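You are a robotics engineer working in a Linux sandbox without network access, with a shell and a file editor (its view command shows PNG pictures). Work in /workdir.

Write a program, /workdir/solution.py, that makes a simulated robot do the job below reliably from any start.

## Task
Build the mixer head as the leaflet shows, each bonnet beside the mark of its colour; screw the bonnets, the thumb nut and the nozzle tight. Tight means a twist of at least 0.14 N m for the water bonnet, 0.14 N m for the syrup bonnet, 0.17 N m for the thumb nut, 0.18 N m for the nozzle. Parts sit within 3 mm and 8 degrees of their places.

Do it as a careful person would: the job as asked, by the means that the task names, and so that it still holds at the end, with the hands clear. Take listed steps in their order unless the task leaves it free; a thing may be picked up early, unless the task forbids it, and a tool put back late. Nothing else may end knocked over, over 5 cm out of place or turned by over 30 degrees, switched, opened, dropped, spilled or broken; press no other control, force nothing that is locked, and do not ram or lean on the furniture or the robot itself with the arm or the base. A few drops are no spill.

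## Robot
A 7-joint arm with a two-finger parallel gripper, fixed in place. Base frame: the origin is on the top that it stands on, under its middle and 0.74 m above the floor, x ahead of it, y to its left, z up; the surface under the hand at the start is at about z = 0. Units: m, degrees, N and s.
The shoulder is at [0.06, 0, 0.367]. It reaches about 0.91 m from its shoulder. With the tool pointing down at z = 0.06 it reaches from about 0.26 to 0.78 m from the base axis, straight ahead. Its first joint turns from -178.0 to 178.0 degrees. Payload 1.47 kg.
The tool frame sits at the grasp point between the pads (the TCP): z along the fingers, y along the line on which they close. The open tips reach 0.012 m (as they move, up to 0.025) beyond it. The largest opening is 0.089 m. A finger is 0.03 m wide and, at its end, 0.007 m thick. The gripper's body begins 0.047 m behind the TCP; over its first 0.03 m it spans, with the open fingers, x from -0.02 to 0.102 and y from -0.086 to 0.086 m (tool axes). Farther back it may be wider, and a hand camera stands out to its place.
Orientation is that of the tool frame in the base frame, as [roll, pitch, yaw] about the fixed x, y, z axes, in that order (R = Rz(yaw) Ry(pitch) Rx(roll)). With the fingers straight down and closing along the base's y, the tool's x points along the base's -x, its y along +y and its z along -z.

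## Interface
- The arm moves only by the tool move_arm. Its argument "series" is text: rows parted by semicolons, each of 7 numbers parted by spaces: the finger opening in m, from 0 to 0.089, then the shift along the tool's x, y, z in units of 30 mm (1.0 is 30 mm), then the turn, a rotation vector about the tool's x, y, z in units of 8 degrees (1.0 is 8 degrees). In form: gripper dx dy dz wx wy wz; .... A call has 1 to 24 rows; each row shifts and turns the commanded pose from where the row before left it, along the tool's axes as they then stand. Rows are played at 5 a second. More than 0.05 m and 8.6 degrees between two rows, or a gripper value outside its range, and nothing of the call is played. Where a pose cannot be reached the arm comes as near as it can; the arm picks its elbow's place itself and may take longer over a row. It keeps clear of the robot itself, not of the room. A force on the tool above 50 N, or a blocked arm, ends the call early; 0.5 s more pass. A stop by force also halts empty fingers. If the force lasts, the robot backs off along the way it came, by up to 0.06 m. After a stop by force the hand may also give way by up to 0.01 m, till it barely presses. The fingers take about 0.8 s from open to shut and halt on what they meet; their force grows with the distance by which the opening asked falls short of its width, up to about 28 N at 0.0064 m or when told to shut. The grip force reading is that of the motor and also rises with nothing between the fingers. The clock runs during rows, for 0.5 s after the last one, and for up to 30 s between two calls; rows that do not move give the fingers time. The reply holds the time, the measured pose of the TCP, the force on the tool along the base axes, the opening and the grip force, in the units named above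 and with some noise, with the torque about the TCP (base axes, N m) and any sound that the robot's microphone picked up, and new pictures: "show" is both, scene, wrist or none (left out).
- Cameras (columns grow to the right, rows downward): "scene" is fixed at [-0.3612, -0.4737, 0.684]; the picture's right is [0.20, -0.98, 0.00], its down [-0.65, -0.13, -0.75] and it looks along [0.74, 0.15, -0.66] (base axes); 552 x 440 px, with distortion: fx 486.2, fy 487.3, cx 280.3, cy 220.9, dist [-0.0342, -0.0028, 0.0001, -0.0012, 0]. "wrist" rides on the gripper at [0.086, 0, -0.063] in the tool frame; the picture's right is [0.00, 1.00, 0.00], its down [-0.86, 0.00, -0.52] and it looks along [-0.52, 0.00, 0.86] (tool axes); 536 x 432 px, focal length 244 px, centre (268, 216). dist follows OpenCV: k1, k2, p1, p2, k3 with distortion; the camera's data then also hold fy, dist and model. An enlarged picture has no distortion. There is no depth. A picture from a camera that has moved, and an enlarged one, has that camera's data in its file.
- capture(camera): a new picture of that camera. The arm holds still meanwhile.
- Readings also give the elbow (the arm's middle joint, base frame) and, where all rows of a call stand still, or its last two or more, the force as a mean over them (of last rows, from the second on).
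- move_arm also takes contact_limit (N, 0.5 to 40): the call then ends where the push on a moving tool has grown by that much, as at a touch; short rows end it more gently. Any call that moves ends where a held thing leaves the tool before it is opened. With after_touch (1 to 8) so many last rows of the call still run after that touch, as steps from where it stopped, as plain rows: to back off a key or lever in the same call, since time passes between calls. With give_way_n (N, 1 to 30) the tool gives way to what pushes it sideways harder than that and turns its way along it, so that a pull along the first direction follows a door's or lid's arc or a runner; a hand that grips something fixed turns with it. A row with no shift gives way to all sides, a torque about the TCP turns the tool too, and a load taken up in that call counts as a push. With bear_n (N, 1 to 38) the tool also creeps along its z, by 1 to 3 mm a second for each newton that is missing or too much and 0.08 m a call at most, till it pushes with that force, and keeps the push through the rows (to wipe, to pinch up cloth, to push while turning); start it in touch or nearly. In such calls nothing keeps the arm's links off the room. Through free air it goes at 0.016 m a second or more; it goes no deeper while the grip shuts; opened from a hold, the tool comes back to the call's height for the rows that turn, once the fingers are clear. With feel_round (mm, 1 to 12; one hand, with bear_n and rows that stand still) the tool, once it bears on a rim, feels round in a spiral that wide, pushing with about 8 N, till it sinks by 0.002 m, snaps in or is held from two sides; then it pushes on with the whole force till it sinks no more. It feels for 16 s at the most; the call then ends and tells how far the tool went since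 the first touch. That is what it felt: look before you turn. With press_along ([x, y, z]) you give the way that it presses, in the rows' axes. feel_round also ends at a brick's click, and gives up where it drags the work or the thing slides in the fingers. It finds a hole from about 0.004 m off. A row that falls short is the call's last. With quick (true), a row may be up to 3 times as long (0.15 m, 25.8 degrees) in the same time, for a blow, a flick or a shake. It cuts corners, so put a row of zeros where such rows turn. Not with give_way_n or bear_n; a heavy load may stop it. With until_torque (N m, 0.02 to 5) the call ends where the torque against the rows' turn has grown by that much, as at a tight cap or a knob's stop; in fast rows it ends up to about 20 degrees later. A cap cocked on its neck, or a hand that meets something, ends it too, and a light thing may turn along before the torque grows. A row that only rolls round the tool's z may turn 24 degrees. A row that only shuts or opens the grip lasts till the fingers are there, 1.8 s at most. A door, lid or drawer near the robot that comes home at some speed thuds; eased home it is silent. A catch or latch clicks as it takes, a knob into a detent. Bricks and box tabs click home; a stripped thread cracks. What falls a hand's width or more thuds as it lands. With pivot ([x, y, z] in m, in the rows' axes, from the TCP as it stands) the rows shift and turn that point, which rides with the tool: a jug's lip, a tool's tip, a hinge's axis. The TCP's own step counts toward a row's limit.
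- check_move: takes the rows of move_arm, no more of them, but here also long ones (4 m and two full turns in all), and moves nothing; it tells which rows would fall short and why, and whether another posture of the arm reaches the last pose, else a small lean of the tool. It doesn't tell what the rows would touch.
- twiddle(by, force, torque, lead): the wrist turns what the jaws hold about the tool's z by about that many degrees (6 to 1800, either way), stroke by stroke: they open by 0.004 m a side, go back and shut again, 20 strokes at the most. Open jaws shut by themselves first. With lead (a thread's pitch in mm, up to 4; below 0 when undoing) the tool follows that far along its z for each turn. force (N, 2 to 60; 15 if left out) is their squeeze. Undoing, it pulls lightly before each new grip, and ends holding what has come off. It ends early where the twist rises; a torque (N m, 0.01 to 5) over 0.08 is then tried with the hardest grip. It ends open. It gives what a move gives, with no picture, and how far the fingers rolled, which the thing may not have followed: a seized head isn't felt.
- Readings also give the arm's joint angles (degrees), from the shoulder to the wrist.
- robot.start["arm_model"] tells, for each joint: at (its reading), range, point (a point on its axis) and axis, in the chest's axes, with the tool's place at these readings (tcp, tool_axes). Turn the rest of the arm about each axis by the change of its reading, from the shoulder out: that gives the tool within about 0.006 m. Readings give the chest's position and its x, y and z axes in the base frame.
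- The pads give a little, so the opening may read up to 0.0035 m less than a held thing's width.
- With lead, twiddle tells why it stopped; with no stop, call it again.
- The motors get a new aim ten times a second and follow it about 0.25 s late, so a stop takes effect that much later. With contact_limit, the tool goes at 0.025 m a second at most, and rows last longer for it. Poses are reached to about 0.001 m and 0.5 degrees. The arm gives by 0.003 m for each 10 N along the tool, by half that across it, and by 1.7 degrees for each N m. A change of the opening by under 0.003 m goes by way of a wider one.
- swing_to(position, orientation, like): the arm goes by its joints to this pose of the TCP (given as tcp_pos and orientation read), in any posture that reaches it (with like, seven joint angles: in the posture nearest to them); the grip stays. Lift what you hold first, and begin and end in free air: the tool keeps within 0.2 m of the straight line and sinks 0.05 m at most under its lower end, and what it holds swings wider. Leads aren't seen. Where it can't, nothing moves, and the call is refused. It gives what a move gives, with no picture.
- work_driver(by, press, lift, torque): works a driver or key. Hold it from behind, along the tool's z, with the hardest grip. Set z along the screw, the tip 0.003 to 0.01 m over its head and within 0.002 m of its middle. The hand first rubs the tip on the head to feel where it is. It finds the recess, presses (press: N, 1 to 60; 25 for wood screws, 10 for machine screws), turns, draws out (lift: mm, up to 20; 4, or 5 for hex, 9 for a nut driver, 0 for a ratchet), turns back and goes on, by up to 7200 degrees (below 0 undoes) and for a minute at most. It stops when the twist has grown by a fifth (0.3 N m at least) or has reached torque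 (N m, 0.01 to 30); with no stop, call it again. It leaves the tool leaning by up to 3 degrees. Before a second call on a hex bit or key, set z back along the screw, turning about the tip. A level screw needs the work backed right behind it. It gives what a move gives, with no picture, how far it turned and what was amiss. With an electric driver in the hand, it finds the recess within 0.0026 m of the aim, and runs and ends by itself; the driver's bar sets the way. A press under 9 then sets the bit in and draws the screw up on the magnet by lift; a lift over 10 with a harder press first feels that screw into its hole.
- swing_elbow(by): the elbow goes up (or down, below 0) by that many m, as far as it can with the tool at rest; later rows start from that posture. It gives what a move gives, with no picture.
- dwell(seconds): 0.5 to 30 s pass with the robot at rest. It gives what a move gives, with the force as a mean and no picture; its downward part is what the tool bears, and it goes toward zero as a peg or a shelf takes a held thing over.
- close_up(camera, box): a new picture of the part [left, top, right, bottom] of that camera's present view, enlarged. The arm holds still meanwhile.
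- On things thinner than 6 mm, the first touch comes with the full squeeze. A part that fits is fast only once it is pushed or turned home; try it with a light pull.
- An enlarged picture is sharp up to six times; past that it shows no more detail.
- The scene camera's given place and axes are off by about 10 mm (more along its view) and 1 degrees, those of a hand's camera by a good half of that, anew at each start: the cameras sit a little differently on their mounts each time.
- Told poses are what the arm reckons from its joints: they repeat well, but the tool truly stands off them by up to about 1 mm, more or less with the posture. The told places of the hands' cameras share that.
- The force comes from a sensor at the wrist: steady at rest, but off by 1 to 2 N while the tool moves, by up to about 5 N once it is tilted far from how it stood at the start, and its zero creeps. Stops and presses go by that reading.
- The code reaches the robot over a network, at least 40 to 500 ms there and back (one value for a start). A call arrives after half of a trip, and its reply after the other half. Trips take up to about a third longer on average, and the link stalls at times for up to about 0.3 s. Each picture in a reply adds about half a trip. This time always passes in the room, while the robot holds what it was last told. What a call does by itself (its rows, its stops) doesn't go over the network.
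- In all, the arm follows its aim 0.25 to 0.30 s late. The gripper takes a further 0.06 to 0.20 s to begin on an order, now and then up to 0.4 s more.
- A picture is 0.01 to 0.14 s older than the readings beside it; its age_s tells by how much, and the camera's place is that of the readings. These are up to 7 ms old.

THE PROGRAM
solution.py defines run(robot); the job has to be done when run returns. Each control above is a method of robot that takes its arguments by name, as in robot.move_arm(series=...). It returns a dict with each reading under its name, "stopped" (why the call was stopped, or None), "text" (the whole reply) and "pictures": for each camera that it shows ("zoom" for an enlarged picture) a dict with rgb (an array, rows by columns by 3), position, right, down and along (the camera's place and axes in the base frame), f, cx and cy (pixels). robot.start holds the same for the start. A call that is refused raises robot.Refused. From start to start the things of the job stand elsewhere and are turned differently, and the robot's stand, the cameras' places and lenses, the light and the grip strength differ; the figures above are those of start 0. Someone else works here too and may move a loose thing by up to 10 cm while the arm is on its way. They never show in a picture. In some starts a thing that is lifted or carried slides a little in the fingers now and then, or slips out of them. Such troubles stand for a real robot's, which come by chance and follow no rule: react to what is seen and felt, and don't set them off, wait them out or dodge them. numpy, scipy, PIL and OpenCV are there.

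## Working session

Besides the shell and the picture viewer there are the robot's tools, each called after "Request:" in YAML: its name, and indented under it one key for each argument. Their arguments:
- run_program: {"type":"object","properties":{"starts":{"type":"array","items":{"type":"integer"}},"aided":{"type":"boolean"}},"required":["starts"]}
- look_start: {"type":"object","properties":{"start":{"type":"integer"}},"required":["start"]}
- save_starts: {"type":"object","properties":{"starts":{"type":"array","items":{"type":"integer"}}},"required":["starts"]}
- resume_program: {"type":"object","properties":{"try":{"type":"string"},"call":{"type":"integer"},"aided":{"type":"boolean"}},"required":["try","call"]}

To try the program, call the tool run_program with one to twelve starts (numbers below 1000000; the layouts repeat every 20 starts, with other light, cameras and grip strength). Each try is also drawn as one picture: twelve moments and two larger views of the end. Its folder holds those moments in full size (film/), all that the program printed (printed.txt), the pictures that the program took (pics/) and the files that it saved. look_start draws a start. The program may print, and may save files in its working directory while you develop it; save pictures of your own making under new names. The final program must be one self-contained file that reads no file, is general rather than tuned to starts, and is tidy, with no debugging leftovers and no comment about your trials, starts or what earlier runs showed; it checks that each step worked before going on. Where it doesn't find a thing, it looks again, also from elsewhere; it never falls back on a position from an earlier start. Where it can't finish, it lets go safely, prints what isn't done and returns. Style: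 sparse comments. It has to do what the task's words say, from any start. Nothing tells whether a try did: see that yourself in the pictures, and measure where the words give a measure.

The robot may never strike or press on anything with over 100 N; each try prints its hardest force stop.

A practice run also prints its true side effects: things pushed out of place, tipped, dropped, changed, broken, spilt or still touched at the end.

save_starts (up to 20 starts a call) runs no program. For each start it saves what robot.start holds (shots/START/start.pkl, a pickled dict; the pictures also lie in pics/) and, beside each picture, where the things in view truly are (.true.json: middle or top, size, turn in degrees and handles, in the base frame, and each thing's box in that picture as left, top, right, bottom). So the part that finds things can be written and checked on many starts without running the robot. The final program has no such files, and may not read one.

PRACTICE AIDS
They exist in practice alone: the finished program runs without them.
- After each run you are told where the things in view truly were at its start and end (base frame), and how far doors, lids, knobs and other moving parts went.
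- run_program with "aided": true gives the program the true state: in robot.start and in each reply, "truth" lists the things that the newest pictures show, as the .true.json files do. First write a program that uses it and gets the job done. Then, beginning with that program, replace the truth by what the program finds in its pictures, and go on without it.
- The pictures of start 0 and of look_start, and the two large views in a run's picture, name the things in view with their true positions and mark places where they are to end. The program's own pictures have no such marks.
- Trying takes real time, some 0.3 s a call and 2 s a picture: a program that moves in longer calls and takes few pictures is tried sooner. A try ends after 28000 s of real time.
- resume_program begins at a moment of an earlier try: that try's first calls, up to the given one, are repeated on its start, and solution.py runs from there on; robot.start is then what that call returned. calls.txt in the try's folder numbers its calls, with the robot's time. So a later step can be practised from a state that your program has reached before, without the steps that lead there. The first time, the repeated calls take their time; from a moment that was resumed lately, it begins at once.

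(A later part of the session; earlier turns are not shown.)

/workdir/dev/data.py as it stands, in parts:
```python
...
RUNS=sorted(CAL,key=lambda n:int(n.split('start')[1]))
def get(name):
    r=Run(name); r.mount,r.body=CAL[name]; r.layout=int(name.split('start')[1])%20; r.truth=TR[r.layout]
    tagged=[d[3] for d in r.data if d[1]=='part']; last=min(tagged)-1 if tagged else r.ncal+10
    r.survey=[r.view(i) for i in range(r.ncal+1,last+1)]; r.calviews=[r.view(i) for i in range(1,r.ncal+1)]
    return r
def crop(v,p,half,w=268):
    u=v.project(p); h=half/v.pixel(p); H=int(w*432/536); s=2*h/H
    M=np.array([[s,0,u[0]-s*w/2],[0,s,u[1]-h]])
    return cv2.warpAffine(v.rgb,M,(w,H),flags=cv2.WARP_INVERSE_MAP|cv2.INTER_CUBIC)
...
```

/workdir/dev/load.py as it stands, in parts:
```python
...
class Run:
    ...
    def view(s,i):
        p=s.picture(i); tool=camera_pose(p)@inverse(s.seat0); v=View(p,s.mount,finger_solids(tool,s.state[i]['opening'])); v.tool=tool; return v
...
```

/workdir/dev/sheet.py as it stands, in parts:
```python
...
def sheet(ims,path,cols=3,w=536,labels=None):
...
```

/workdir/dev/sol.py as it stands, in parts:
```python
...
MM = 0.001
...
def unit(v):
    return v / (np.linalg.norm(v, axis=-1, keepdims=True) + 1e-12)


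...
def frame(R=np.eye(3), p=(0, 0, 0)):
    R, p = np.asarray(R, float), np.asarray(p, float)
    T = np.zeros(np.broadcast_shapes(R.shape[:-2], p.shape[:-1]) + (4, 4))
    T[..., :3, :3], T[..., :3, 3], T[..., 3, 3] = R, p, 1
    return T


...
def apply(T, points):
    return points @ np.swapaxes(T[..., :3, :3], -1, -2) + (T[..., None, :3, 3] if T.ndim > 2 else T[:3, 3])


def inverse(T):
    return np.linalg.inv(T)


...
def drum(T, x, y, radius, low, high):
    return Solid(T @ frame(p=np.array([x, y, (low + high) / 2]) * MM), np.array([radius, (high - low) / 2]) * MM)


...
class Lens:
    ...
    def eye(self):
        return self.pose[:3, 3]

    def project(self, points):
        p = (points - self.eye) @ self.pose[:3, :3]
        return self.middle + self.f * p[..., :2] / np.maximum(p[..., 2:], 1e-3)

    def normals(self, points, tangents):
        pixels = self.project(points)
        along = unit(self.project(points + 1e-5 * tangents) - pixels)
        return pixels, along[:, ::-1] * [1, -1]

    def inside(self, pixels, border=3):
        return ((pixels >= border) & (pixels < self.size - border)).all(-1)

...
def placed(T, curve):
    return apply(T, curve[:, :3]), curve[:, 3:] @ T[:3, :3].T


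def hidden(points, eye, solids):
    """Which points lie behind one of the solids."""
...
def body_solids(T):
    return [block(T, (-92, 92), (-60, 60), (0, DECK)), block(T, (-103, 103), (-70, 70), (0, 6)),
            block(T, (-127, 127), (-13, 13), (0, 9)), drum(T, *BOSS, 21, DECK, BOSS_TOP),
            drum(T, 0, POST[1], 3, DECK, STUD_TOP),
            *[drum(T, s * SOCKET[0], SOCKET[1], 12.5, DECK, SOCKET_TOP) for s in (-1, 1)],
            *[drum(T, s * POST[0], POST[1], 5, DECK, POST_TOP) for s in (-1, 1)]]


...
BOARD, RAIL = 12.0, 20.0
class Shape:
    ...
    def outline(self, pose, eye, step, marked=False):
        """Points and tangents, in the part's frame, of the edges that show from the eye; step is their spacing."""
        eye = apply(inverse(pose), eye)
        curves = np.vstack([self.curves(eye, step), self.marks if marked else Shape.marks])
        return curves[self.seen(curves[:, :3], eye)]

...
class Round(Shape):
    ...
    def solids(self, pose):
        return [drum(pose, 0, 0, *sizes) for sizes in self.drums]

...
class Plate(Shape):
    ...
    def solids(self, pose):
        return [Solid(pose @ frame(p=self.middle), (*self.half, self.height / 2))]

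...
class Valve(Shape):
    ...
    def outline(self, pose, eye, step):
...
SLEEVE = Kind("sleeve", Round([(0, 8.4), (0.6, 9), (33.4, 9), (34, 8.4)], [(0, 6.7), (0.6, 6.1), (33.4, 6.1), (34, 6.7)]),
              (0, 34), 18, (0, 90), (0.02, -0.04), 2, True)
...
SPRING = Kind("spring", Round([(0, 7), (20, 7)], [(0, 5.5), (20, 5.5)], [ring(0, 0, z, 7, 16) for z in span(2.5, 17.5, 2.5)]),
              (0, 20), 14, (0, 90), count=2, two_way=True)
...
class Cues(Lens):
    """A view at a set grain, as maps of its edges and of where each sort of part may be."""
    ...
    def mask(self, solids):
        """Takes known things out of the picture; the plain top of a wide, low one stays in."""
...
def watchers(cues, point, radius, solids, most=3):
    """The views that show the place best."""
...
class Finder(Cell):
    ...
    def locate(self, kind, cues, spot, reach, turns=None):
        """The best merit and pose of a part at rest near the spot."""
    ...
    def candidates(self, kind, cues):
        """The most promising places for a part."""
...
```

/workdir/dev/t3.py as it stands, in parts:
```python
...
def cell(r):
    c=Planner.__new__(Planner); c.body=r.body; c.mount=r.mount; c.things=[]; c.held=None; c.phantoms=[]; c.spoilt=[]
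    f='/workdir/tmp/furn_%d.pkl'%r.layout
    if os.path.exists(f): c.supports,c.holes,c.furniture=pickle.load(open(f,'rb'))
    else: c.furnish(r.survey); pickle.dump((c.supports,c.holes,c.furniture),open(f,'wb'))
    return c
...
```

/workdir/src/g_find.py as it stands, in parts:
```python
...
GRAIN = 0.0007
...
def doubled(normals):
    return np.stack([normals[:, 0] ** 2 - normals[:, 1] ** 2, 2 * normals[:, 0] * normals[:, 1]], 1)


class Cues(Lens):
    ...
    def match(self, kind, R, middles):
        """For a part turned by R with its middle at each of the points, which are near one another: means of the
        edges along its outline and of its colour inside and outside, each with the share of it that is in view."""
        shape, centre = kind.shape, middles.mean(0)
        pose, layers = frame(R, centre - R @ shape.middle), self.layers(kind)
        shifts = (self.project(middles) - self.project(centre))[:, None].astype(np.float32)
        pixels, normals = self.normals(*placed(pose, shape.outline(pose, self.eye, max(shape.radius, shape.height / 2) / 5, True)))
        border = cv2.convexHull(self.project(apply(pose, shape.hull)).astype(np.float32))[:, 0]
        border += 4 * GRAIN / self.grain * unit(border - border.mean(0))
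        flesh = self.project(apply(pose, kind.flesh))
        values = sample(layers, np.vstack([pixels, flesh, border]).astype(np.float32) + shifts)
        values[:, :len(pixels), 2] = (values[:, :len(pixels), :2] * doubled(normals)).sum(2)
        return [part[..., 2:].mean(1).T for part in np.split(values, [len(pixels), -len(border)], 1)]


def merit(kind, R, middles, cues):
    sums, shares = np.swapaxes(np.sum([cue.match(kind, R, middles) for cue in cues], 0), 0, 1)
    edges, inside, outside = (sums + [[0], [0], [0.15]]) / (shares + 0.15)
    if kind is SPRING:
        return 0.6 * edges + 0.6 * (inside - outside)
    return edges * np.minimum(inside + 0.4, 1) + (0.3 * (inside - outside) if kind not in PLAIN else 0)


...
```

```bash
cd /workdir; cat src/h_finder.py src/i_plan.py
```

```text
# ---------------------------------------------------------------- knowing where everything is

SURE = 0.36
HOLE_FLOOR = 0.004


class Finder(Cell):
    def __init__(self, robot):
        super().__init__(robot)
        self.supports, self.holes, self.phantoms = [], [], []

    def find_body(self):
        for camera in ("wrist", "scene"):
            found = find_labels(View(self.robot.start["pictures"][camera]))
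            if found:
                return found[1]
        here = self.arm.pose[:3, 3]
        for bearing, out in grid((0, 25, -25, 50, -50), (0.5, 0.4)):
            spot = about("z", heading(here) + bearing) @ [out, 0, 0]
            self.travel(self.sight(spot, 0.48, 10))
            found = find_labels(self.shoot(spot[None], 0.7))
            if found:
                return found[1]
        raise Trouble("the valve body was not found")

    def calibrate(self):
        """Finds the body, and with it how the hand camera really sits; gives the views that it used."""
        self.body = self.find_body()
        self.furniture = [block(self.body, (-520, 520), (-250, 250), (0, 95)), wall(self.body)] + leaflet_zone(self.body)
        sign = np.sign(self.arm.joints[6]) or 1
        views = []
        for roll, distance, slant in ((135, 0.31, 12), (45, 0.26, 31), (-45, 0.24, 40), (-135, 0.27, 31),
                                      (0, 0.3, 10), (90, 0.33, 20), (-90, 0.33, 20)):
            middle = apply(self.body, np.array([0, 0, DECK * MM]))
            self.travel(self.sight(middle, distance, slant, roll=sign * roll))
            views.append(self.shoot(self.around(middle, 0.135 if views else 0.19)))
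            found = find_labels(views[-1])
            if found and len(views) == 1:
                self.body = found[1]
            if len(views) >= 4 and self.refit(views):
                return views
        raise Trouble("the valve body could not be measured")

    def refit(self, views):
        """Measures the camera's seat and the body's pose anew from those of the views that show the labels."""
        shown = [(view, found[0]) for view in views for found in [find_labels(view)] if found and gap(found[1], self.body) < 0.04]
        mount, body, miss = fit_mount(*zip(*shown), self.body) if len(shown) >= 4 else (None, None, np.inf)
        if miss < 0.6:
            self.mount, self.body = mount, body
            trace("calibrated", len(shown), mount[:3, 3] / MM, body[:2, 3] / MM, heading(body[:3, 0]), miss, mount=mount, body=body)
        for view in views:
            view.pose = view.told @ self.mount
        return miss < 0.6

    def views_of(self, spots, distance, slant, toward=None):
        """Wide views of the spots, as far as they can be had."""
        views = []
        for spot in spots:
            try:
                self.travel(self.sight(spot, distance, slant, toward))
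                views.append(self.shoot(self.around(spot, 0.2)))
            except Trouble:
                continue
        trace("views", len(views), "of", len(spots), views=len(views))
        return views

    def survey(self, shift=0.0, slant=10, toward=None):
        """Views of the whole bench."""
        spots = apply(self.body, grid(span(-0.38, 0.38, 0.19) + shift, (-0.1, 0.11), [0.02]))
        order = np.argsort(heading(spots - SHOULDER))
        order = order[::-1] if self.arm.joints[0] > heading(self.body[:3, 3]) else order
        return self.views_of(spots[order], 0.34, slant, toward)

    def furnish(self, views):
        """Finds the boards and the leaflet; tells whether all of them showed."""
        cues = [Cues(view, self.body[:3, 3]) for view in views]
        self.supports, self.holes, complete = body_solids(self.body)[:3], [], True
        for board, darkness in ((BLACK_BOARD, 0.2), (GREY_BOARD, -0.2)):
            score, pose = find_flat(board, cues, self.body, (-0.2, 0.2), span(0, 357.5, 2.5), darkness)
            trace("board", score, apply(inverse(self.body), pose[:3, 3]) / MM, board=pose)
            complete &= score > 0.22 + max(darkness, 0)
            if score > 0.22 + max(darkness, 0):
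                self.supports += board.solids(pose)
                self.holes += [(apply(pose, np.array([x, y, 0]) * MM), r * MM) for x, y, r in board.holes]
        score, pose = find_flat(LEAFLET, cues, self.body, (0.13, 0.4), span(-30, 30, 1), 0)
        trace("leaflet", score, apply(inverse(self.body), pose[:3, 3]) / MM, leaflet=pose)
        leaflet = LEAFLET.solids(pose) if score > 0.25 else leaflet_zone(self.body)
        self.furniture = self.supports + body_solids(self.body)[3:] + leaflet + [wall(self.body)]
        return complete and score > 0.25

    def ground(self, points, kind):
        """The points at the height at which a part would rest there."""
        points = points * [1, 1, 0]
        for solid in sorted(self.supports, key=lambda solid: solid.top):
            points[solid.distance(points * [1, 1, 0] + UP * (solid.top - MM)) < MM, 2] = solid.top
        for middle, radius in self.holes:
            play = radius - np.hypot(*kind.shape.hull[kind.shape.hull[:, 2] < 8 * MM, :2].T).max()
            if play > 0:
                points[np.linalg.norm((points - middle)[:, :2], axis=1) < play + 2 * MM, 2] = HOLE_FLOOR
        return points

    def locate(self, kind, cues, spot, reach, turns=None):
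        """The best merit and pose of a part at rest near the spot."""
        turns = turns or kind.rests()
        for across in (span(-reach, reach, max(2 * MM, reach / 11)), span(-4 * MM, 4 * MM, MM)):
            places = self.ground(spot + grid(across, across, [0]), kind)
            score, pose = best_pose(kind, cues, [(R, places + UP * kind.depth(R)) for R in turns])
            spot = apply(pose, kind.shape.middle)
            turns = [about("z", aside) @ pose[:3, :3] for aside in (0, -4, 4)]
        return score, pose

    def vacant(self, kind, pose):
        """Whether a part can be there, for all that is known of the other things."""
        solids = [solid for solid in self.solids() if solid not in self.supports or solid.top > 0.03]
        inside = clearance(apply(pose, kind.flesh)[:, None], 0, solids) < 2 * MM
        middle = apply(pose, kind.shape.middle)
        return inside.mean() < 0.25 and not any(kind is sort and np.linalg.norm(middle - place) < 0.008 for sort, place in self.phantoms)

    def missing(self, kinds=KINDS):
        return [kind for kind in kinds if sum(thing.kind is kind for thing in self.things) < kind.count]

    def candidates(self, kind, cues):
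        """The most promising places for a part."""
        xs, ys = span(-0.56, 0.56, 0.005), span(-0.25, 0.32, 0.005)
        spots = self.ground(apply(self.body, grid(xs, ys, [0])), kind) + UP * min(kind.shape.height / 2, 1.3 * kind.shape.radius)
        total, weight = 0, 0.3
        for cue in cues:
            pixels = cue.project(spots)
            total, weight = total + cue.inside(pixels) * sample(cue.promise(kind), pixels), weight + cue.inside(pixels)
        promise = (total / weight).reshape(len(xs), len(ys)).astype(np.float32)
        peaks = np.flatnonzero((promise == cv2.dilate(promise, np.ones((5, 5)))) & (promise > 1e-4))
        peaks = peaks[np.argsort(-promise.ravel()[peaks])]
        return spots[peaks[clearance(spots[peaks, None], 0, self.solids()) > 0]][:12 if kind in PLAIN else 7]

    def find(self, cues):
        """Adds the missing parts that the views show, the well-coloured ones first."""
        boards = [solid for solid in self.supports[3:]] + [drum(frame(p=middle), 0, 0, r / MM + 1, BOARD, BOARD + 1) for middle, r in self.holes]
        for group in (KINDS[:-4], KINDS[-4:-2], KINDS[-2:]):
            for cue in cues:
                cue.mask((boards if SPRING in group else []) + [solid for solid in self.solids() if solid not in boards])
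            found = []
            for kind in self.missing(group):
                for spot in self.candidates(kind, cues):
                    shown = watchers(cues, spot, kind.shape.radius, self.solids())
                    if shown:
                        found.append((*self.locate(kind, shown, spot, max(0.022, kind.shape.radius) if kind in PLAIN else 0.014), kind, len(shown)))
            for score, pose, kind, count in sorted(found, key=lambda entry: -entry[0]):
                if score > SURE and self.missing([kind]) and self.vacant(kind, pose):
                    self.things.append(Thing(kind, pose))
                    trace("found", kind.name, score, count, self.things[-1].middle / MM, angle(pose[:3, 2], UP), kind=kind.name, pose=pose)
                elif score > 0.25 and self.vacant(kind, pose): trace("  spare", kind.name, score, count, apply(pose, kind.shape.middle) / MM)


# ---------------------------------------------------------------- choosing grips

GAP = 0.005
LIFT = 0.06
LEANS = (0, 15, -15, 30, -30, 45, -45, 60, -60, 75, -75, 90, -90, 110, -110, 130, -130)


def pad_share(kind, grips):
    """How much of the part's gripping band lies on the pads, as a share of what is enough, and how far off their middle."""
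    p = apply(inverse(grips), kind.band) / MM
    x, back = np.abs(p[..., 0]), tip_depth(kind.width) / MM - p[..., 2]
    on = (np.hypot(np.maximum(x - 10, 0), np.maximum(4.3 - back, 0)) < 4) & (back < 38)
    return np.minimum(on.mean(1) / kind.enough, 1), np.abs((p[..., 0] * on).sum(1)) / np.maximum(on.sum(1), 1)


def grips_of(kind, lean):
    """Tool poses in the part's frame, the fingers leaning by so many degrees from its axis, and a cost for each."""
    R = DOWN @ about("y", lean)
    depths = span(-16, 30, 1) if lean else np.r_[span(-12, 0, 1), span(0.3, 3.3, 0.5), span(4, 30, 1)]
    offsets = np.array([0, 4, 8, 12, 17] + [22, 27] * isinstance(kind.shape, Plate))
    across, deep = grid(np.r_[offsets, -offsets[1:]], depths).T * MM
    grips = frame(R, kind.band.mean(0) - np.stack([across, 0 * deep, tip_depth(kind.width) - deep], 1) @ R.T)
    share, aside = pad_share(kind, grips)
    balls = hand_balls(kind.width + 4 * MM)
    good = (share > 0.35) & (clearance(apply(grips, balls[:, :3]), balls[:, 3], kind.shape.solids(np.eye(4))) > MM / 2)
    cost = 8 * (1 - share) ** 2 + 2 * (1 - share) + (aside / 9) ** 2 + (abs(lean) / 40) ** 2 + 0.3 * bool(lean) + np.abs(deep)
    order = np.flatnonzero(good)[np.argsort(cost[good], kind="stable")]
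    return grips[order], cost[order]


def spun(shape, poses):
    """All the poses that differ from these only by a spin that does not matter."""
    return np.concatenate([pose @ frame(about("z", shape.spins)) for pose in poses])


class Stop:
    """A pose of the hand at a part or at its place, with the way straight out of it."""

    def __init__(self, cost, tool, part, way):
        self.cost, self.tool, self.part, self.way = cost, tool, part, way


class Planner(Finder):
    def __init__(self, robot):
        super().__init__(robot)
        self.spoilt = []

    def strain(self, tools, thing):
        """A cost for having the hand at these poses, round the part; infinite where it cannot be."""
        cost = np.full(len(tools), np.inf)
        joints, reached = posture(tools)
        live = np.flatnonzero(reached)
        for opening, arm in ((thing.kind.width + 2 * GAP, True), (thing.kind.width, False)):
            if len(live):
                room = self.room(tools[live], hand_balls(opening), but=[thing], joints=joints[live] if arm else None, limit=3 * MM)
                live, room = live[room > 0.55 * MM], room[room > 0.55 * MM]
        if len(live):
            tools, joints = tools[live], joints[live]
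            above = self.room(moved(tools, 6 * MM * UP), hand_balls(thing.kind.width + 2 * GAP), [thing], joints, 6 * MM)
            margin = np.minimum(joints - JOINT_LOW, JOINT_HIGH - joints).min(1)
            cost[live] = (1.2 * (1 - room / (3 * MM)) ** 2 + 4 * (1 - above / (6 * MM)) ** 2 + 6 * tools[:, 2, 1] ** 2
                          + np.maximum(1 - margin / 20, 0) + (joints[:, 4] / 90) ** 2 + (joints[:, 6] / 400) ** 2)
            for tool in self.spoilt:
                turned = Rotation.from_matrix(tool[:3, :3].T @ tools[:, :3, :3]).magnitude()
                cost[live] += 4 * (turned < 0.5) * (np.linalg.norm(tools[:, :3, 3] - tool[:3, 3], axis=1) < 0.03)
        return cost

    def way_out(self, tool, part, thing, rise):
        """A free straight way for the hand and the part; straight up by rise from a seat."""
        back = -tool[:3, 2]
        ways = [UP * rise] if rise else [LIFT * unit(way) for way in (UP, UP + back, back + 0.2 * UP) if unit(way)[2] > 0.2]
        steps = np.linspace(0, 1, 13)
        for way in ways:
            tools = np.array([moved(tool, step * way) for step in steps])
            joints, reached = posture(tools)
            if reached.all() and np.abs(np.diff(joints, axis=0)).max() < 8:
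                balls = hand_balls(thing.kind.width + 2 * GAP)
                own = clearance(apply(tools, balls[:, :3]), balls[:, 3], thing.kind.shape.solids(part))
                room = np.minimum(own, self.room(tools, balls, [thing], joints))
                load = thing.balls(inverse(tool) @ part)
                free = np.ones(1) if rise else clearance(apply(tools, load[:, :3]), 0, self.solids([thing]))
                if room.min() >= min(room[0] - 0.1 * MM, 2 * MM) and free.min() >= min(free[0] - MM, MM):
                    return way
        return None

    def possible(self, thing, parts, grips):
        """A quick test, by reach and by a few points of the hand, of which grips may serve at one of the part's poses."""
        tools = spun(thing.kind.shape, parts)[None] @ grips[:, None]
        ends = [grips[:, 2, 3].argmin(), 0, grips[:, 2, 3].argmax()]
        tools = tools[:, posture(tools[ends])[1].reshape(3, -1).any(0)]
        if not tools.size:
            return np.zeros(len(grips), bool)
        balls = hand_balls(thing.kind.width)
        balls = balls[(balls[:, 3] > 0.02) | (np.abs(np.abs(balls[:, 0]) - 13.9 * MM) < 1e-5)]
        points = apply(tools.reshape(-1, 4, 4), balls[:, :3])
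        room = np.minimum(clearance(points, balls[:, 3], self.solids([thing]), MM), (points[..., 2] - balls[:, 3]).min(1))
        return (room > MM / 2).reshape(len(grips), -1).any(1)

    def stops(self, thing, parts, grips, rise=0):
        """For each grip a lower bound of its cost at any of the part's poses, and a function that gives its best stop."""
        parts = spun(thing.kind.shape, parts)
        tools = parts[None] @ grips[:, None]
        costs = self.strain(tools.reshape(-1, 4, 4), thing).reshape(len(grips), -1)

        def best(i):
            for j in np.argsort(costs[i])[:6]:
                way = self.way_out(tools[i, j], parts[j], thing, rise) if costs[i, j] < np.inf else None
                if way is not None:
                    return Stop(costs[i, j], tools[i, j], parts[j], way)
            return None

        return costs.min(1), best

    def transfer(self, thing, targets, rise=0):
        """The best grip that serves both where the part is and at a target: the stop at the part, and the whole cost."""
        shape = thing.kind.shape
        sources = [thing.pose] + [turned_over(shape, thing.pose)] * thing.kind.two_way
        sources = [levelled(shape, source) for source in sources]
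        choice, least = None, np.inf
        for lean in LEANS:
            grips, costs = grips_of(thing.kind, lean)
            if len(grips) and costs[0] + 0.5 < least:
                live = self.possible(thing, sources, grips)
                live[live] = live.any() and self.possible(thing, targets, grips[live])
                for batch in np.array_split(np.flatnonzero(live), live.sum() // 12 + 1)[:6]:
                    if len(batch) and costs[batch[0]] + 0.5 < least:
                        taking, take = self.stops(thing, sources, grips[batch])
                        putting, put = self.stops(thing, targets, grips[batch], rise)
                        bounds = costs[batch] + taking + putting
                        for k in np.argsort(bounds)[:4]:
                            first = take(k) if bounds[k] < least else None
                            second = first and put(k)
                            if second and costs[batch[k]] + first.cost + second.cost < least:
                                choice, least = first, costs[batch[k]] + first.cost + second.cost
        return choice, least

    def free_spots(self, thing):
        """Places on the bare bench with room round them, the handiest first."""
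        spots = apply(self.body, grid(span(-0.42, 0.42, 0.015), span(-0.17, 0.17, 0.015), [0]))
        room = clearance(spots[:, None] + [[0, 0, 0.01], [0, 0, 0.09]], 0, self.solids([thing]), 0.09) - thing.kind.shape.radius
        out = np.linalg.norm((spots - SHOULDER)[:, :2], axis=1)
        cost = -room / 0.02 + ((out - 0.45) / 0.13) ** 4 + np.linalg.norm(spots - self.body[:3, 3], axis=1) / 0.3
        cost += 3 * (np.linalg.norm((spots - thing.middle)[:, :2], axis=1) < 0.04)
        chosen = []
        for spot in spots[room > 0.012][np.argsort(cost[room > 0.012])]:
            if len(chosen) < 4 and all(np.linalg.norm(spot - other) > 0.08 for other in chosen):
                chosen.append(spot)
        return chosen

    def resting(self, thing, spot, upright):
        """The part standing at a spot, or lying there with its top toward the robot."""
        shape = thing.kind.shape
        if upright or isinstance(shape, Plate):
            return [flat(*spot[:2], yaw) for yaw in ((0, 45, 90, 135) if isinstance(shape, Plate) else (0,))]
        turns = [about("z", heading(SHOULDER - spot) + aside) @ about("y", 90) for aside in (0, 50, -50)]
        return [frame(R, spot + UP * shape.radius - R @ shape.middle) for R in turns]

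    def seating(self, seat):
        """The pose at which a part is let go at its seat, and how far above that it hovers."""
        height = seat.home + seat.drop
        return [seat.pose(self.body, height)], (max(seat.entry + 9, 64) - height) * MM

    def plan(self, thing, seat):
        """The stop at which to take the part, and where to put it down on the way: None where it goes straight in."""
        direct, least = (None, np.inf) if seat is None else self.transfer(thing, *self.seating(seat))
        best = direct, None
        for upright, extra in ((True, 4), (False, 9)):
            for spot in self.free_spots(thing) if least > extra + 2 else ():
                targets = self.resting(thing, spot, upright)
                stop, cost = self.transfer(thing, targets)
                if cost + extra < least:
                    best, least = (stop, targets), cost + extra
                if cost < 5:
                    break
        return (*best, least)
```

```bash
cd /workdir; for f in build rec x4 x5 x6 world data t3 t4 load sheet plantest; do echo "#### $f"; cat dev/$f.py; done; ls runs | head -60
```

```text
#### build
import sys,glob,os
os.chdir('/workdir')
# usage: build.py [final] [extra files...]
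args=sys.argv[1:]; final='final' in args
s=''.join(open(f).read() for f in sorted(glob.glob('src/*.py')))
if final:
    s=''.join(l for l in s.splitlines(True) if not l.strip().startswith('trace('))
else:
    for f in args: s+='\n'+open(f).read()
    s+='\n'+open('dev/rec.py').read()
open('solution.py','w').write(s)
open('dev/sol.py','w').write(''.join(open(f).read() for f in sorted(glob.glob('src/*.py')))+'\ndef trace(*a,**k):\n    if VERBOSE: print(*a)\nVERBOSE=False\n')
#### rec
import pickle as _pk, time as _tm, traceback as _tb
_LOG=[]; _TXT=[]
def trace(*a,**k):
    with np.printoptions(precision=2,suppress=True,linewidth=250):
        _TXT.append('[%d p%d %.0fs] '%(_Rec.calls,_Rec.pics,_Rec.t)+' '.join(('%.2f'%x if isinstance(x,float) else str(x)) for x in a))
    if k: _LOG.append(('data',a[0],k,_Rec.pics))
class _Rec:
    calls=0; pics=0; t=0.0
    def __init__(s,r): s._r=r; s.start=r.start; s.Refused=r.Refused; _LOG.append(('start',{k:v for k,v in r.start.items() if k!='pictures'}))
    def __getattr__(s,n):
        def f(**k):
            t=_tm.time(); _Rec.calls+=1
            try: r=getattr(s._r,n)(**k)
            except s.Refused as e: _LOG.append(('refused',n,k,str(e))); trace('REFUSED',n,e); raise
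            if r.get('pictures'): _Rec.pics+=1
            _Rec.t=r.get('time_s',_Rec.t); s.truth=r.get('truth',getattr(s,'truth',None))
            _LOG.append(('call',n,k,{a:b for a,b in r.items() if a!='pictures'},{c:{a:b for a,b in p.items() if a!='rgb'} for c,p in (r.get('pictures') or {}).items()},_Rec.pics,_tm.time()-t))
            if r.get('stopped'): trace('   stop:',r['stopped'][:150])
            return r
        return f
_run=run
def run(robot):
    t=_tm.time(); c=_tm.process_time()
    try: _run(_Rec(robot))
    except Exception: trace(_tb.format_exc()); print(_tb.format_exc()[-600:])
    finally:
        print('real %.0f cpu %.0f pics %d'%(_tm.time()-t,_tm.process_time()-c,_Rec.pics))
        _pk.dump(_LOG,open('log.pkl','wb')); open('trace.txt','w').write('\n'.join(_TXT)+'\n')
#### x4
def squared(T):
    """in-hand pose after the pads have centred and squared the part"""
    return T
class Job(Planner):
    def st(self,*a):
        s=self.arm.state; trace(*a,'z %.1f'%(s['tcp_pos'][2]/MM),'F',np.array(s['wrist_force']),'T',np.array(s['torque']),'open %.1f'%(s['opening']/MM),'gf',s['gripper_force'])
    def take(self,thing,stop):
        arm,shape=self.arm,thing.kind.shape
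        arm.set_grip(thing.kind.width+2*GAP)
        self.travel(moved(stop.tool,stop.way))
        view=self.shoot(self.around(thing.middle,max(shape.radius,shape.height/2)+.012))
        part=stop.part
        if thing.kind is not SPRING:
            for _ in range(2): part=fit_pose(shape,part,[view],self.solids([thing]),np.eye(3),(3,3,.3,.5,.5,2))
        trace('hover',thing.kind.name,(apply(part,shape.middle)-thing.middle)/MM,'tilt',angle(part[:3,2],stop.part[:3,2]),'lean',angle(stop.tool[:3,2],-part[:3,2]),kind=thing.kind.name,pose=part)
        tool=part@inverse(stop.part)@stop.tool
        arm.line(moved(tool,stop.way*.8)); arm.line(moved(tool,unit(stop.way)*.006),step=.005,contact_limit=5)
        arm.line(tool,step=.0015,contact_limit=4); self.st('down',(arm.pose[:3,3]-tool[:3,3])/MM)
        arm.set_grip(thing.kind.width-.01); self.st('shut')
        T=inverse(arm.pose)@part; m=apply(T,shape.middle); R=swing_onto(T[:3,2],T[:3,2]*[1,0,1])@T[:3,:3]
        thing.in_hand=frame(R,m*[1,0,1]-R@shape.middle); self.held=thing
        arm.line(moved(arm.pose,stop.way),step=.012); self.st('lifted')
    def look_held(self,extra=None):
        thing=self.held; shape=thing.kind.shape; P=self.arm.pose@thing.in_hand
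        pts=apply(P,shape.hull); pts=pts if extra is None else np.vstack([pts,extra])
        view=self.shoot(np.vstack([self.around(p,.006) for p in pts]))
        P=view.tool@thing.in_hand
        if thing.kind is not SPRING:
            for _ in range(2): P=fit_pose(shape,P,[view],[],view.tool[:3,:3],(2,.7,1.5,.5,4,.5))
        T=inverse(view.tool)@P; trace('in hand',(T[:3,3]-thing.in_hand[:3,3])/MM,Rotation.from_matrix(T[:3,:3]@thing.in_hand[:3,:3].T).as_rotvec(degrees=True),kind=thing.kind.name,pose=P)
        thing.in_hand=T; return view
    def aligned(self,target):
        part=self.arm.pose@self.held.in_hand
        R=swing_onto(part[:3,2],target[:3,2])@part[:3,:3]
        if isinstance(self.held.kind.shape,Plate): R=about('z',(heading(target[:3,0])-heading(R[:,0])+90)%180-90)@R
        return frame(R,target[:3,3])@inverse(self.held.in_hand)
    def foot(self): return (self.arm.pose@self.held.in_hand)[2,3]/MM
    def bring(self,seat):
        thing=self.held; arm=self.arm
        targets,rise=self.seating(seat)
        stop=self.stops(thing,targets,inverse(thing.in_hand)[None],rise)[1](0)
        if stop is None:
            targets=[moved(targets[0],UP*.002)]; stop=self.stops(thing,targets,inverse(thing.in_hand)[None],rise)[1](0); trace('raised')
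        self.travel(moved(stop.tool,stop.way))
        spot=seat.pose(self.body,50)[:3,3]
        v1=self.look_held(); v2=self.shoot(self.around(spot,.075))
        thing.pose=arm.pose@thing.in_hand
        body=fit_pose(VALVE,self.body,[v1,v2],self.solids()+thing.solids(),np.eye(3),(1,1,.7,.05,.05,.15))
        trace('body',(seat.pose(body,50)[:3,3]-spot)/MM,kind='body',pose=body)
        goal=self.aligned(seat.pose(body,seat.entry+2.5)); self.local=body
        arm.line(moved(goal,UP*.004),step=.008); trace('miss',(arm.pose[:3,3]-goal[:3,3])/MM); arm.line(goal); self.st('entry',(arm.pose[:3,3]-goal[:3,3])/MM)
        return stop
    def sink(self,seat,depth,limit=5):
        arm=self.arm; goal=moved(arm.pose,-UP*(self.foot()-depth)*MM)
        arm.line(goal,step=.0015,contact_limit=limit); self.st('sunk foot %.1f'%self.foot()); arm.play(arm.still(3)); self.st('  rest foot %.1f'%self.foot(),arm.state.get('mean force'))
    def leave(self,seat,stop):
        thing=self.held; arm=self.arm
        arm.set_grip(thing.kind.width+2*GAP); self.st('open')
        thing.pose=arm.pose@thing.in_hand; self.held=None; thing.seat=seat; seat.thing=thing
        arm.line(moved(arm.pose,UP*.06),step=.012)
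        view=self.shoot(self.around(thing.middle,.045)); shape=thing.kind.shape
        if thing.kind is not SPRING:
            for _ in range(2): thing.pose=fit_pose(shape,thing.pose,[view],self.solids([thing]),np.eye(3),(.7,.7,3,2,2,2))
        trace('left',thing.kind.name,apply(inverse(self.local),thing.pose[:3,3])/MM,angle(thing.pose[:3,2],UP),kind=thing.kind.name,pose=thing.pose)
def setup(robot):
    c=Job(robot); vs=c.calibrate(); return c
#### x5
def restore(robot,n):
    c=Job.__new__(Job); c.robot=robot; c.arm=Arm(robot); c.arm.grip=c.arm.opening; c.spoilt=[]; c.held=None
    c.native=Lens(np.array(SNAP['seat']),244.3,(268,216),(536,432)); c.mount=np.array(SNAP['mount']); c.body=np.array(SNAP['body'])
    from_truth(c,TRUTH+FURN[11]); S=seats()
    for seat in S[:n]:
        th=[t for t in c.things if t.kind is seat.kind and t.seat is None][0]; th.pose=seat.pose(c.body,seat.home); th.seat=seat
    return c,S
#### x6
def tw(c,**k):
    c.arm.call('twiddle',**k); t=c.arm.state['text']; c.st('twiddle',k,c.arm.joints,t[t.find('fingers rolled'):].replace('\n',' | '))
def roll(c,deg,step=24,**k):
    n=int(np.ceil(abs(deg)/step)); return c.arm.play([[c.arm.grip,0,0,0,0,0,deg/n/8]]*n,**k)
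def own(c,kind,strokes,lead):
    arm=c.arm
    for k in range(strokes):
        z=c.foot(); q=arm.joints[6]
        s=roll(c,135-q,12,bear_n=3,until_torque=.08); c.st('stroke %.0f foot %.2f -> %.2f'%(arm.joints[6]-q,z,c.foot()),arm.joints)
        if s: return
        arm.play(arm.still(2),bear_n=1)
        arm.set_grip(kind.width+.008); roll(c,-135-arm.joints[6]); arm.set_grip(kind.width-.01)
def curve(c,n,step=2):
    arm=c.arm
    for k in range(n):
        s=arm.play([[arm.grip,0,0,0,0,0,step/8]]); trace('  curve',arm.joints[6],arm.state['torque'][2],arm.state['opening']/MM,[l for l in arm.state['text'].split('\n') if 'ound' in l or 'crack' in l])

def run(robot):
    c,S=restore(robot,12); arm=c.arm; c.local=c.body
    arm.set_grip(.033); roll(c,-135-arm.joints[6])
    for k in range(3):
        tw(c,by=260,lead=1.25,torque=.26)
        if arm.state['stopped']: break
        roll(c,-135-arm.joints[6])
    arm.set_grip(.015); curve(c,8,1.5); arm.set_grip(.035); arm.line(moved(arm.pose,UP*.06))
    for seat in S[12:]:
        th=[t for t in c.things if t.kind is seat.kind and t.seat is None][0]
        stop,tg,cost=c.plan(th,seat); trace('=====',seat.kind.name,cost,tg is None,'tip above foot',(apply(inverse(stop.part)@stop.tool,UP*tip_depth(th.kind.width))/MM))
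        c.take(th,stop); stop=c.bring(seat)
        if seat.torque:
            c.sink(seat,seat.home-2); arm.play(arm.still(5),bear_n=4); c.st('borne foot %.1f'%c.foot())
            for k in range(6):
                tw(c,by=min(260,135-arm.joints[6]),lead=2,torque=.27); stopped=arm.state['stopped']
                v=c.shoot(c.around(seat.pose(c.body,90)[:3,3],.05)); P=seat.pose(c.local,c.foot())
                for _ in range(2): P=fit_pose(th.kind.shape,P,[v],[],np.eye(3),(.5,.5,5,1,1,1),(3,2,1,.6,.35))
                trace('cap',apply(inverse(c.local),P[:3,3])/MM,angle(P[:3,2],UP),kind=th.kind.name,pose=P)
                roll(c,-135-arm.joints[6])
                if stopped: break
            arm.set_grip(th.kind.width-.01); curve(c,8,1)
        else:
            c.sink(seat,seat.home-(3 if seat.kind in (COIL,DIFFUSER) else -1))
        c.leave(seat,stop)
    seat=S[6]; th=[t for t in c.things if t.seat is seat][0]; c.local=c.body
    stop=c.stops(th,[th.pose],frame(DOWN,(0,0,.068))[None],.05)[1](0); arm.set_grip(.043); c.travel(moved(stop.tool,stop.way)); arm.line(stop.tool,step=.008,contact_limit=5)
    arm.set_grip(.02); tw(c,by=40,lead=2,torque=.21); arm.set_grip(.02); curve(c,20,3)
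    arm.set_grip(.043); arm.line(moved(arm.pose,UP*.1))
#### world
# truth -> model, for offline planner tests and aided runs
NAMES={'ceramic sleeve':SLEEVE,'flow piston':PISTON,'spring':SPRING,'solenoid coil':COIL,'coil yoke':YOKE,'nozzle seal':SEAL,'diffuser':DIFFUSER,'water bonnet':WATER,'syrup bonnet':SYRUP,'thumb nut':NUT,'nozzle':NOZZLE}
def from_truth(c,truth,axis=lambda t:t['yaw']-90):
    c.things=[]; c.furniture=body_solids(c.body)+[wall(c.body)]; leaf=leaflet_zone(c.body)
    for t in truth:
        k=NAMES.get(t['name']); p=np.array(t['centre'])
        if k:
            R=about('z',axis(t))@about('y',t['tilt']) if t['tilt'] else about('z',t['yaw'])
            c.things.append(Thing(k,frame(R,p-R@k.shape.middle)))
            if k is YOKE: c.things[-1].pose[2,3]=.02
            if k is SEAL: c.things[-1].pose[2,3]=.02
        elif 'board' in t['name']:
            c.furniture+=(BLACK_BOARD if 'reg' in t['name'] else GREY_BOARD).solids(flat(*p[:2],t['yaw']))
        else:
            T=flat(*p[:2],t['yaw']); leaf=[block(T,(-210,210),(-97+z*.6,97),(z,z+22)) for z in range(0,265,22)]
    c.furniture+=leaf
#### data
from load import *
exec(open('/workdir/dev/world.py').read())
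TR=pickle.load(open('/workdir/tmp/truth.pkl','rb')); CAL=pickle.load(open('/workdir/tmp/cal3.pkl','rb'))
RUNS=sorted(CAL,key=lambda n:int(n.split('start')[1]))
def get(name):
    r=Run(name); r.mount,r.body=CAL[name]; r.layout=int(name.split('start')[1])%20; r.truth=TR[r.layout]
    tagged=[d[3] for d in r.data if d[1]=='part']; last=min(tagged)-1 if tagged else r.ncal+10
    r.survey=[r.view(i) for i in range(r.ncal+1,last+1)]; r.calviews=[r.view(i) for i in range(1,r.ncal+1)]
    return r
def crop(v,p,half,w=268):
    u=v.project(p); h=half/v.pixel(p); H=int(w*432/536); s=2*h/H
    M=np.array([[s,0,u[0]-s*w/2],[0,s,u[1]-h]])
    return cv2.warpAffine(v.rgb,M,(w,H),flags=cv2.WARP_INVERSE_MAP|cv2.INTER_CUBIC)
def showing_views(r,p,border=25):
    vs=[r.view(i) for i in r.meta]; vs=[v for v in vs if v.inside(v.project(p),border) and not hidden(p[None],v.eye,v.hand+body_solids(r.body)).any()]
    return sorted(vs,key=lambda v:v.pixel(p))
#### t3
from data import *
import sol,time,sys,os,multiprocessing as mp
def cell(r):
    c=Planner.__new__(Planner); c.body=r.body; c.mount=r.mount; c.things=[]; c.held=None; c.phantoms=[]; c.spoilt=[]
    f='/workdir/tmp/furn_%d.pkl'%r.layout
    if os.path.exists(f): c.supports,c.holes,c.furniture=pickle.load(open(f,'rb'))
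    else: c.furnish(r.survey); pickle.dump((c.supports,c.holes,c.furniture),open(f,'wb'))
    return c
def f(n):
    r=get(n); c=cell(r); log=[]; sol.trace=lambda *a,**k: log.append(a)
    t0=time.time(); c.find([Cues(v,r.body[:3,3]) for v in r.survey]); out=n[4:]+' %.0fs'%(time.time()-t0)
    T=[t for t in r.truth if t['name'] in NAMES]; worst=0
    for a in log:
        if a[0] in ('found','  spare'):
            d,t=min(((np.linalg.norm(np.array(t['centre'])/MM-a[4]),t) for t in T if NAMES[t['name']].name==a[1]),key=lambda x:x[0])
            if a[0]=='found':
                t['ok']=d<8
                if d>5 or abs(a[5]-t['tilt'])>20 or a[2]<.45: out+=' | %s m%.2f n%d d%.0f tilt %d/%d'%(a[1],a[2],a[3],d,a[5],t['tilt'])+(' at %s'%(apply(inverse(r.body),a[4]*MM)/MM).round() if d>8 else '')
            elif (a[2]>.36 or d<8) and out.count('[')<4: out+=' [%s %.2f n%d%s]'%(a[1],a[2],a[3],' TRUE' if d<8 else '')
    out+=''.join(' | MISSED %s %s'%(NAMES[t['name']].name,(apply(inverse(r.body),np.array(t['centre']))/MM).round()[:2].astype(int)) for t in T if not t.get('ok'))
    return out
cv2.setNumThreads(1)
if __name__=='__main__':
  with mp.Pool(2) as p:
    for o in p.imap(f,[n for n in RUNS if len(sys.argv)<2 or n.split('start')[1] in sys.argv[1:]]): print(o,flush=True)
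#### t4
from t3 import *
ims=[];lab=[]
for n,name in (('008_start0','coil yoke'),('008_start5','ceramic sleeve'),('008_start1','nozzle')):
    r=get(n); c=cell(r); cues=[Cues(v,r.body[:3,3]) for v in r.survey]; k=NAMES[name]
    for q in cues: q.mask([s for s in c.solids() if s not in c.supports[3:]])
    for t in r.truth:
        if t['name']==name:
            p=np.array(t['centre']); w=watchers(cues,p,k.shape.radius,c.solids()); cand=c.candidates(k,cues)
            print(n,name,len(w),'cand d',np.sort(np.linalg.norm(cand-p,axis=1))[:2]/MM,np.linalg.norm(cand-p,axis=1).argmin()); 
            m,P=c.locate(k,w,p,.01); print('   ',m,c.vacant(k,P),apply(P,k.shape.middle)-p,[np.array(q.match(k,P[:3,:3],apply(P,k.shape.middle)[None]))[...,0].ravel() for q in w])
            q=w[0]; im=cv2.resize(q.view.rgb,q.size.tolist())*(0.5+.5*q.open[...,None]); pr=q.promise(k); 
            ims+=[dots(q,cand,im=im.astype(np.uint8)),np.dstack([np.clip(np.linalg.norm(q.flow,axis=2)*255,0,255),np.clip(pr*1500,0,255),np.clip(q.tint(k)*90,0,255)]).astype(np.uint8)]
sheet(ims,'/workdir/tmp/a.png',4,375)
#### load
import pickle,cv2,numpy as np,glob,json
from sol import *
from sheet import sheet
np.set_printoptions(precision=2,suppress=True,linewidth=220)
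class Run:
    def __init__(s,name):
        s.dir=f'/workdir/runs/{name}'; s.log=pickle.load(open(s.dir+'/log.pkl','rb')); s.start=s.log[0][1]
        s.data=[l for l in s.log if l[0]=='data']; s.meta={}; op=s.start['opening']; s.state={}
        st=s.start; s.files=[f for f in sorted(glob.glob(s.dir+'/pics/*.png'),key=lambda f:int(f.split('/')[-1].split('_')[0])) if not f.split('/')[-1].startswith('000_')]
        for l in s.log:
            if l[0]=='call':
                if 'opening' in l[3]: st=l[3]
                if l[4]: s.meta[l[5]]=list(l[4].items())[0]; s.state[l[5]]=st
        c=[d for d in s.data if d[1]=='calibrated']
        if c: s.mount,s.body,s.ncal=c[-1][2]['mount'],c[-1][2]['body'],c[-1][3]
        else: s.mount=np.eye(4)
        j=json.load(open(s.dir+'/pics/000_wrist.json')); p0={k:np.array(v) if isinstance(v,list) else v for k,v in j.items()}
        T=frame(Rotation.from_euler('xyz',s.start['orientation'],degrees=True).as_matrix(),s.start['tcp_pos']); s.seat0=inverse(T)@camera_pose(p0)
    def picture(s,i):
        cam,p=s.meta[i]; p=dict(p); p['rgb']=cv2.imread(s.files[i-1])[:,:,::-1].copy(); return p
    def view(s,i):
        p=s.picture(i); tool=camera_pose(p)@inverse(s.seat0); v=View(p,s.mount,finger_solids(tool,s.state[i]['opening'])); v.tool=tool; return v
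def dots(v,pts,scale=1,col=(0,255,0),im=None):
    if im is None: im=cv2.resize(v.rgb,None,fx=scale,fy=scale,interpolation=cv2.INTER_CUBIC)
    for u in v.project(pts):
        q=((u+.5)*scale-.5).round().astype(int); cv2.circle(im,(int(q[0]),int(q[1])),1,col,-1)
    return im
#### sheet
import cv2,numpy as np
def sheet(ims,path,cols=3,w=536,labels=None):
    h=int(w*432/536); out=[]
    for i,im in enumerate(ims):
        im=cv2.resize(np.ascontiguousarray(im[:,:,::-1]),(w,h),interpolation=cv2.INTER_CUBIC if w>im.shape[1] else cv2.INTER_AREA)
        if labels: cv2.putText(im,str(labels[i]),(4,16),0,0.5,(0,255,255),1)
        out.append(im)
    while len(out)%cols: out.append(np.zeros_like(out[0]))
    cv2.imwrite(path,np.vstack([np.hstack(out[i:i+cols]) for i in range(0,len(out),cols)]))
#### plantest
from load import *
import time,sys
exec(open('world.py').read())
tab=pickle.load(open('../tmp/truth.pkl','rb')); cal=pickle.load(open('../tmp/cal3.pkl','rb')); cal={int(n[9:]):v for n,v in cal.items()}
class FakeRobot: pass
def cell(s):
    r=FakeRobot(); r.start=pickle.load(open(f'../shots/{s}/start.pkl','rb')); c=Planner(r); c.mount,c.body=cal[s]; return c
def lean(st): return angle(st.tool[:3,2],-st.part[:3,2])
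if __name__=='__main__':
  for s in map(int,sys.argv[1:]):
    c=cell(s); L=[]
    for t in tab[s]:
        if t['name'] not in [u['name'] for u in L] or t['name'] in('ceramic sleeve','flow piston','spring','solenoid coil'): L.append(t)
    rng=np.random.default_rng(s)
    from_truth(c,L,lambda t:t['yaw']-90 if t['name']!='x' else 0); t0=time.time(); out=[]
    for seat in seats():
        th=[t for t in c.things if t.kind is seat.kind and t.seat is None][0]; o=seat.kind.name[:4]+('L' if th.pose[2,2]<.5 else '')
        for k in range(3):
            st,tg,cost=c.plan(th,seat)
            if st is None: o+=' FAIL(r%.2f)'%np.hypot(*(th.middle-SHOULDER)[:2]); break
            o+=' %s%.0f/%.1f'%('' if tg is None else 'U' if tg[0][2,2]>.5 else 'R',lean(st),cost)
            if tg is None: break
            th.pose=tg[0]
        th.pose=seat.pose(c.body,seat.home); th.seat=seat; out.append(o)
    print(s,'%.0fs'%(time.time()-t0),' | '.join(out),flush=True)
002_start1
003_start6
004_start0
005_start0
005_start11
007_start10
007_start14
007_start17
007_start19
007_start3
007_start6
007_start7
007_start9
008_start0
008_start1
008_start11
008_start12
008_start15
008_start16
008_start18
008_start2
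008_start3
008_start4
008_start5
008_start8
009_start11
010_start11
011_start11
012_start11
```

```bash
cd /workdir; python3 - <<'E'
s=open('src/g_find.py').read()
a=s.index("        shifts = (self.project(middles)"); b=s.index("def merit(")
s=s[:a]+'''        pixels, normals = self.normals(*placed(pose, shape.outline(pose, self.eye, max(shape.radius, shape.height / 2) / 5, True)))
        border = cv2.convexHull(self.project(apply(pose, shape.hull)).astype(np.float32))[:, 0]
        border += 4 * GRAIN / self.grain * unit(border - border.mean(0))
        groups = pixels, self.project(apply(pose, kind.flesh)), border
        group = np.repeat(np.arange(3), [len(points) for points in groups])
        share = np.eye(3)[group] / np.bincount(group, minlength=3).clip(1)
        weights = np.zeros((len(group), 4, 2, 3), np.float32)
        weights[:len(pixels), :2, 0, 0] = doubled(normals) / len(pixels)
        weights[:, 2, 0, 1:], weights[:, 3, 1] = share[:, 1:], share
        spots, shifts = (np.float32(p).view(np.complex64) for p in (np.vstack(groups), self.project(middles) - self.project(centre)))
        values = cv2.remap(layers, (spots.T + shifts)[..., None].view(np.float32), None, cv2.INTER_LINEAR)
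        return (values.reshape(len(middles), -1) @ weights.reshape(-1, 6)).T.reshape(2, 3, -1)


'''+s[b:]
s=s.replace("sums, shares = np.swapaxes(np.sum([cue.match(kind, R, middles) for cue in cues], 0), 0, 1)","sums, shares = np.sum([cue.match(kind, R, middles) for cue in cues], 0)")
open('src/g_find.py','w').write(s)
E
cat >> dev/build.py <<'E'
E
python3 dev/build.py; cd dev; OMP_NUM_THREADS=1 timeout 570 python3 t3.py | cut -c1-330
```

```text
start0 12s [sleeve 0.39 n1]
start1 11s [nozzle 0.43 n1] [sleeve 0.43 n2] [sleeve 0.43 n2] [sleeve 0.38 n2]
start2 11s [coil 0.55 n1] [nozzle 0.45 n2] [nozzle 0.43 n1] [spring 0.48 n2]
start3 12s [coil 0.39 n1] | nozzle m0.41 n1 d35 tilt 179/7 at [-25. -81.   4.] [yoke 0.37 n1] [nozzle 0.36 n1] | spring m0.43 n2 d1 tilt 0/0 | spring m0.42 n2 d291 tilt 0/0 at [  75. -103.   10.] | MISSED spring [-273  170] | MISSED spring [-25 170] | MISSED nozzle [-18 -89]
start4 13s [coil 0.44 n2] [diffuser 0.38 n2] [coil 0.38 n1] | spring m0.44 n2 d389 tilt 89/90 at [-386. -106.    7.] | MISSED spring [-49  86] | MISSED sleeve [-382 -104]
start5 13s [nozzle 0.40 n1] [nozzle 0.38 n1] [nozzle 0.38 n2] [sleeve 0.41 n1]
start6 12s | syrup bonnet m0.51 n3 d8 tilt 89/76 [sleeve 0.46 n1]
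start7 13s [coil 0.40 n2] | nozzle m0.40 n2 d5 tilt 0/6 [yoke 0.39 n2] [sleeve 0.37 n2] [sleeve 0.37 n1]
start8 12s [nozzle 0.40 n1] | spring m0.45 n3 d1 tilt 0/0
start9 12s [sleeve 0.37 n1]
start10 12s [coil 0.44 n2] [diffuser 0.42 n2] [syrup bonnet 0.38 n3] | spring m0.42 n2 d2 tilt 0/0 | sleeve m0.41 n1 d140 tilt 89/90 at [ -43. -226.    9.] | MISSED sleeve [-73 -90]
start11 11s [nozzle 0.38 n2] [sleeve 0.41 n1] [sleeve 0.38 n1] [sleeve 0.37 n2]
start12 11s | MISSED sleeve [-156 -167]
start14 11s | spring m0.43 n1 d2 tilt 0/0 [sleeve 0.41 n2] [sleeve 0.40 n2] [spring 0.37 n2]
start15 11s [coil 0.48 n2] [diffuser 0.37 n2] [sleeve 0.40 n1] [sleeve 0.40 n1]
start16 11s [coil 0.45 n2] [nozzle 0.37 n2] [nozzle 0.36 n1] [sleeve 0.42 n1]
start17 12s [coil 0.41 n1] [coil 0.40 n2] | sleeve m0.41 n1 d561 tilt 89/0 at [ 469. -224.    9.] [sleeve 0.38 n2] | MISSED sleeve [-77 -97]
start18 13s | sleeve m0.46 n1 d606 tilt 89/0 at [ 524. -223.    9.] [sleeve 0.43 n1] [sleeve 0.41 n1] [sleeve 0.39 n1] | MISSED sleeve [ -71 -105]
start19 13s [spring 0.35 n3 TRUE] | MISSED spring [-114   31]
```

```bash
cd /workdir/dev; cat > t5.py <<'E'
from t3 import *
ims=[];lab=[]
L=[(3,'spring',(-273,170)),(3,'nozzle',(-18,-89)),(4,'spring',(-49,86)),(4,'ceramic sleeve',(-382,-104)),(10,'ceramic sleeve',(-73,-90)),(12,'ceramic sleeve',(-156,-167)),(17,'ceramic sleeve',(-77,-97)),(18,'ceramic sleeve',(-71,-105)),(19,'spring',(-114,31))]
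for s,name,xy in L:
    r=get([n for n in RUNS if n.endswith('start%d'%s)][0]); c=cell(r); cues=[Cues(v,r.body[:3,3]) for v in r.survey]; k=NAMES[name]
    t=min([t for t in r.truth if t['name']==name],key=lambda t:np.linalg.norm(apply(inverse(r.body),np.array(t['centre']))[:2]/MM-xy))
    p=np.array(t['centre'])
    boards = [solid for solid in c.supports[3:]] + [drum(frame(p=middle), 0, 0, q / MM + 1, BOARD, BOARD + 1) for middle, q in c.holes]
    for q in cues: q.mask((boards if k in (SPRING,SLEEVE) else [])+[s for s in c.solids() if s not in c.supports[3:]])
    w=watchers(cues,p,k.shape.radius,c.solids()); cand=c.candidates(k,cues); d=np.linalg.norm(cand-p,axis=1)
    m=c.locate(k,w,p,.006)[0] if w else -1
    print(s,name,len(w),'cand d %.0f #%d'%(d.min()/MM,d.argmin()),'merit %.2f'%m,t['tilt'])
    vs=sorted([v for v in r.survey if v.inside(v.project(p),5)],key=lambda v:hidden(p[None],v.eye,v.hand+body_solids(r.body))[0])
    for v in (vs+vs)[:2]: ims.append(crop(v,p,.05)); lab.append('%d %s'%(s,name))
sheet(ims,'/workdir/tmp/a.png',6,250,lab)
E
OMP_NUM_THREADS=1 timeout 500 python3 t5.py
```

```text
3 spring 2 cand d 2 #1 merit 0.36 0
3 nozzle 1 cand d 14 #7 merit 0.42 7
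4 spring 2 cand d 3 #2 merit 0.27 90
4 ceramic sleeve 1 cand d 202 #10 merit 0.61 0
10 ceramic sleeve 2 cand d 47 #0 merit 0.47 90
12 ceramic sleeve 2 cand d 46 #1 merit 0.68 0
17 ceramic sleeve 2 cand d 89 #5 merit 0.71 0
18 ceramic sleeve 2 cand d 60 #4 merit 0.68 0
19 spring 3 cand d 7 #5 merit 0.35 90
```

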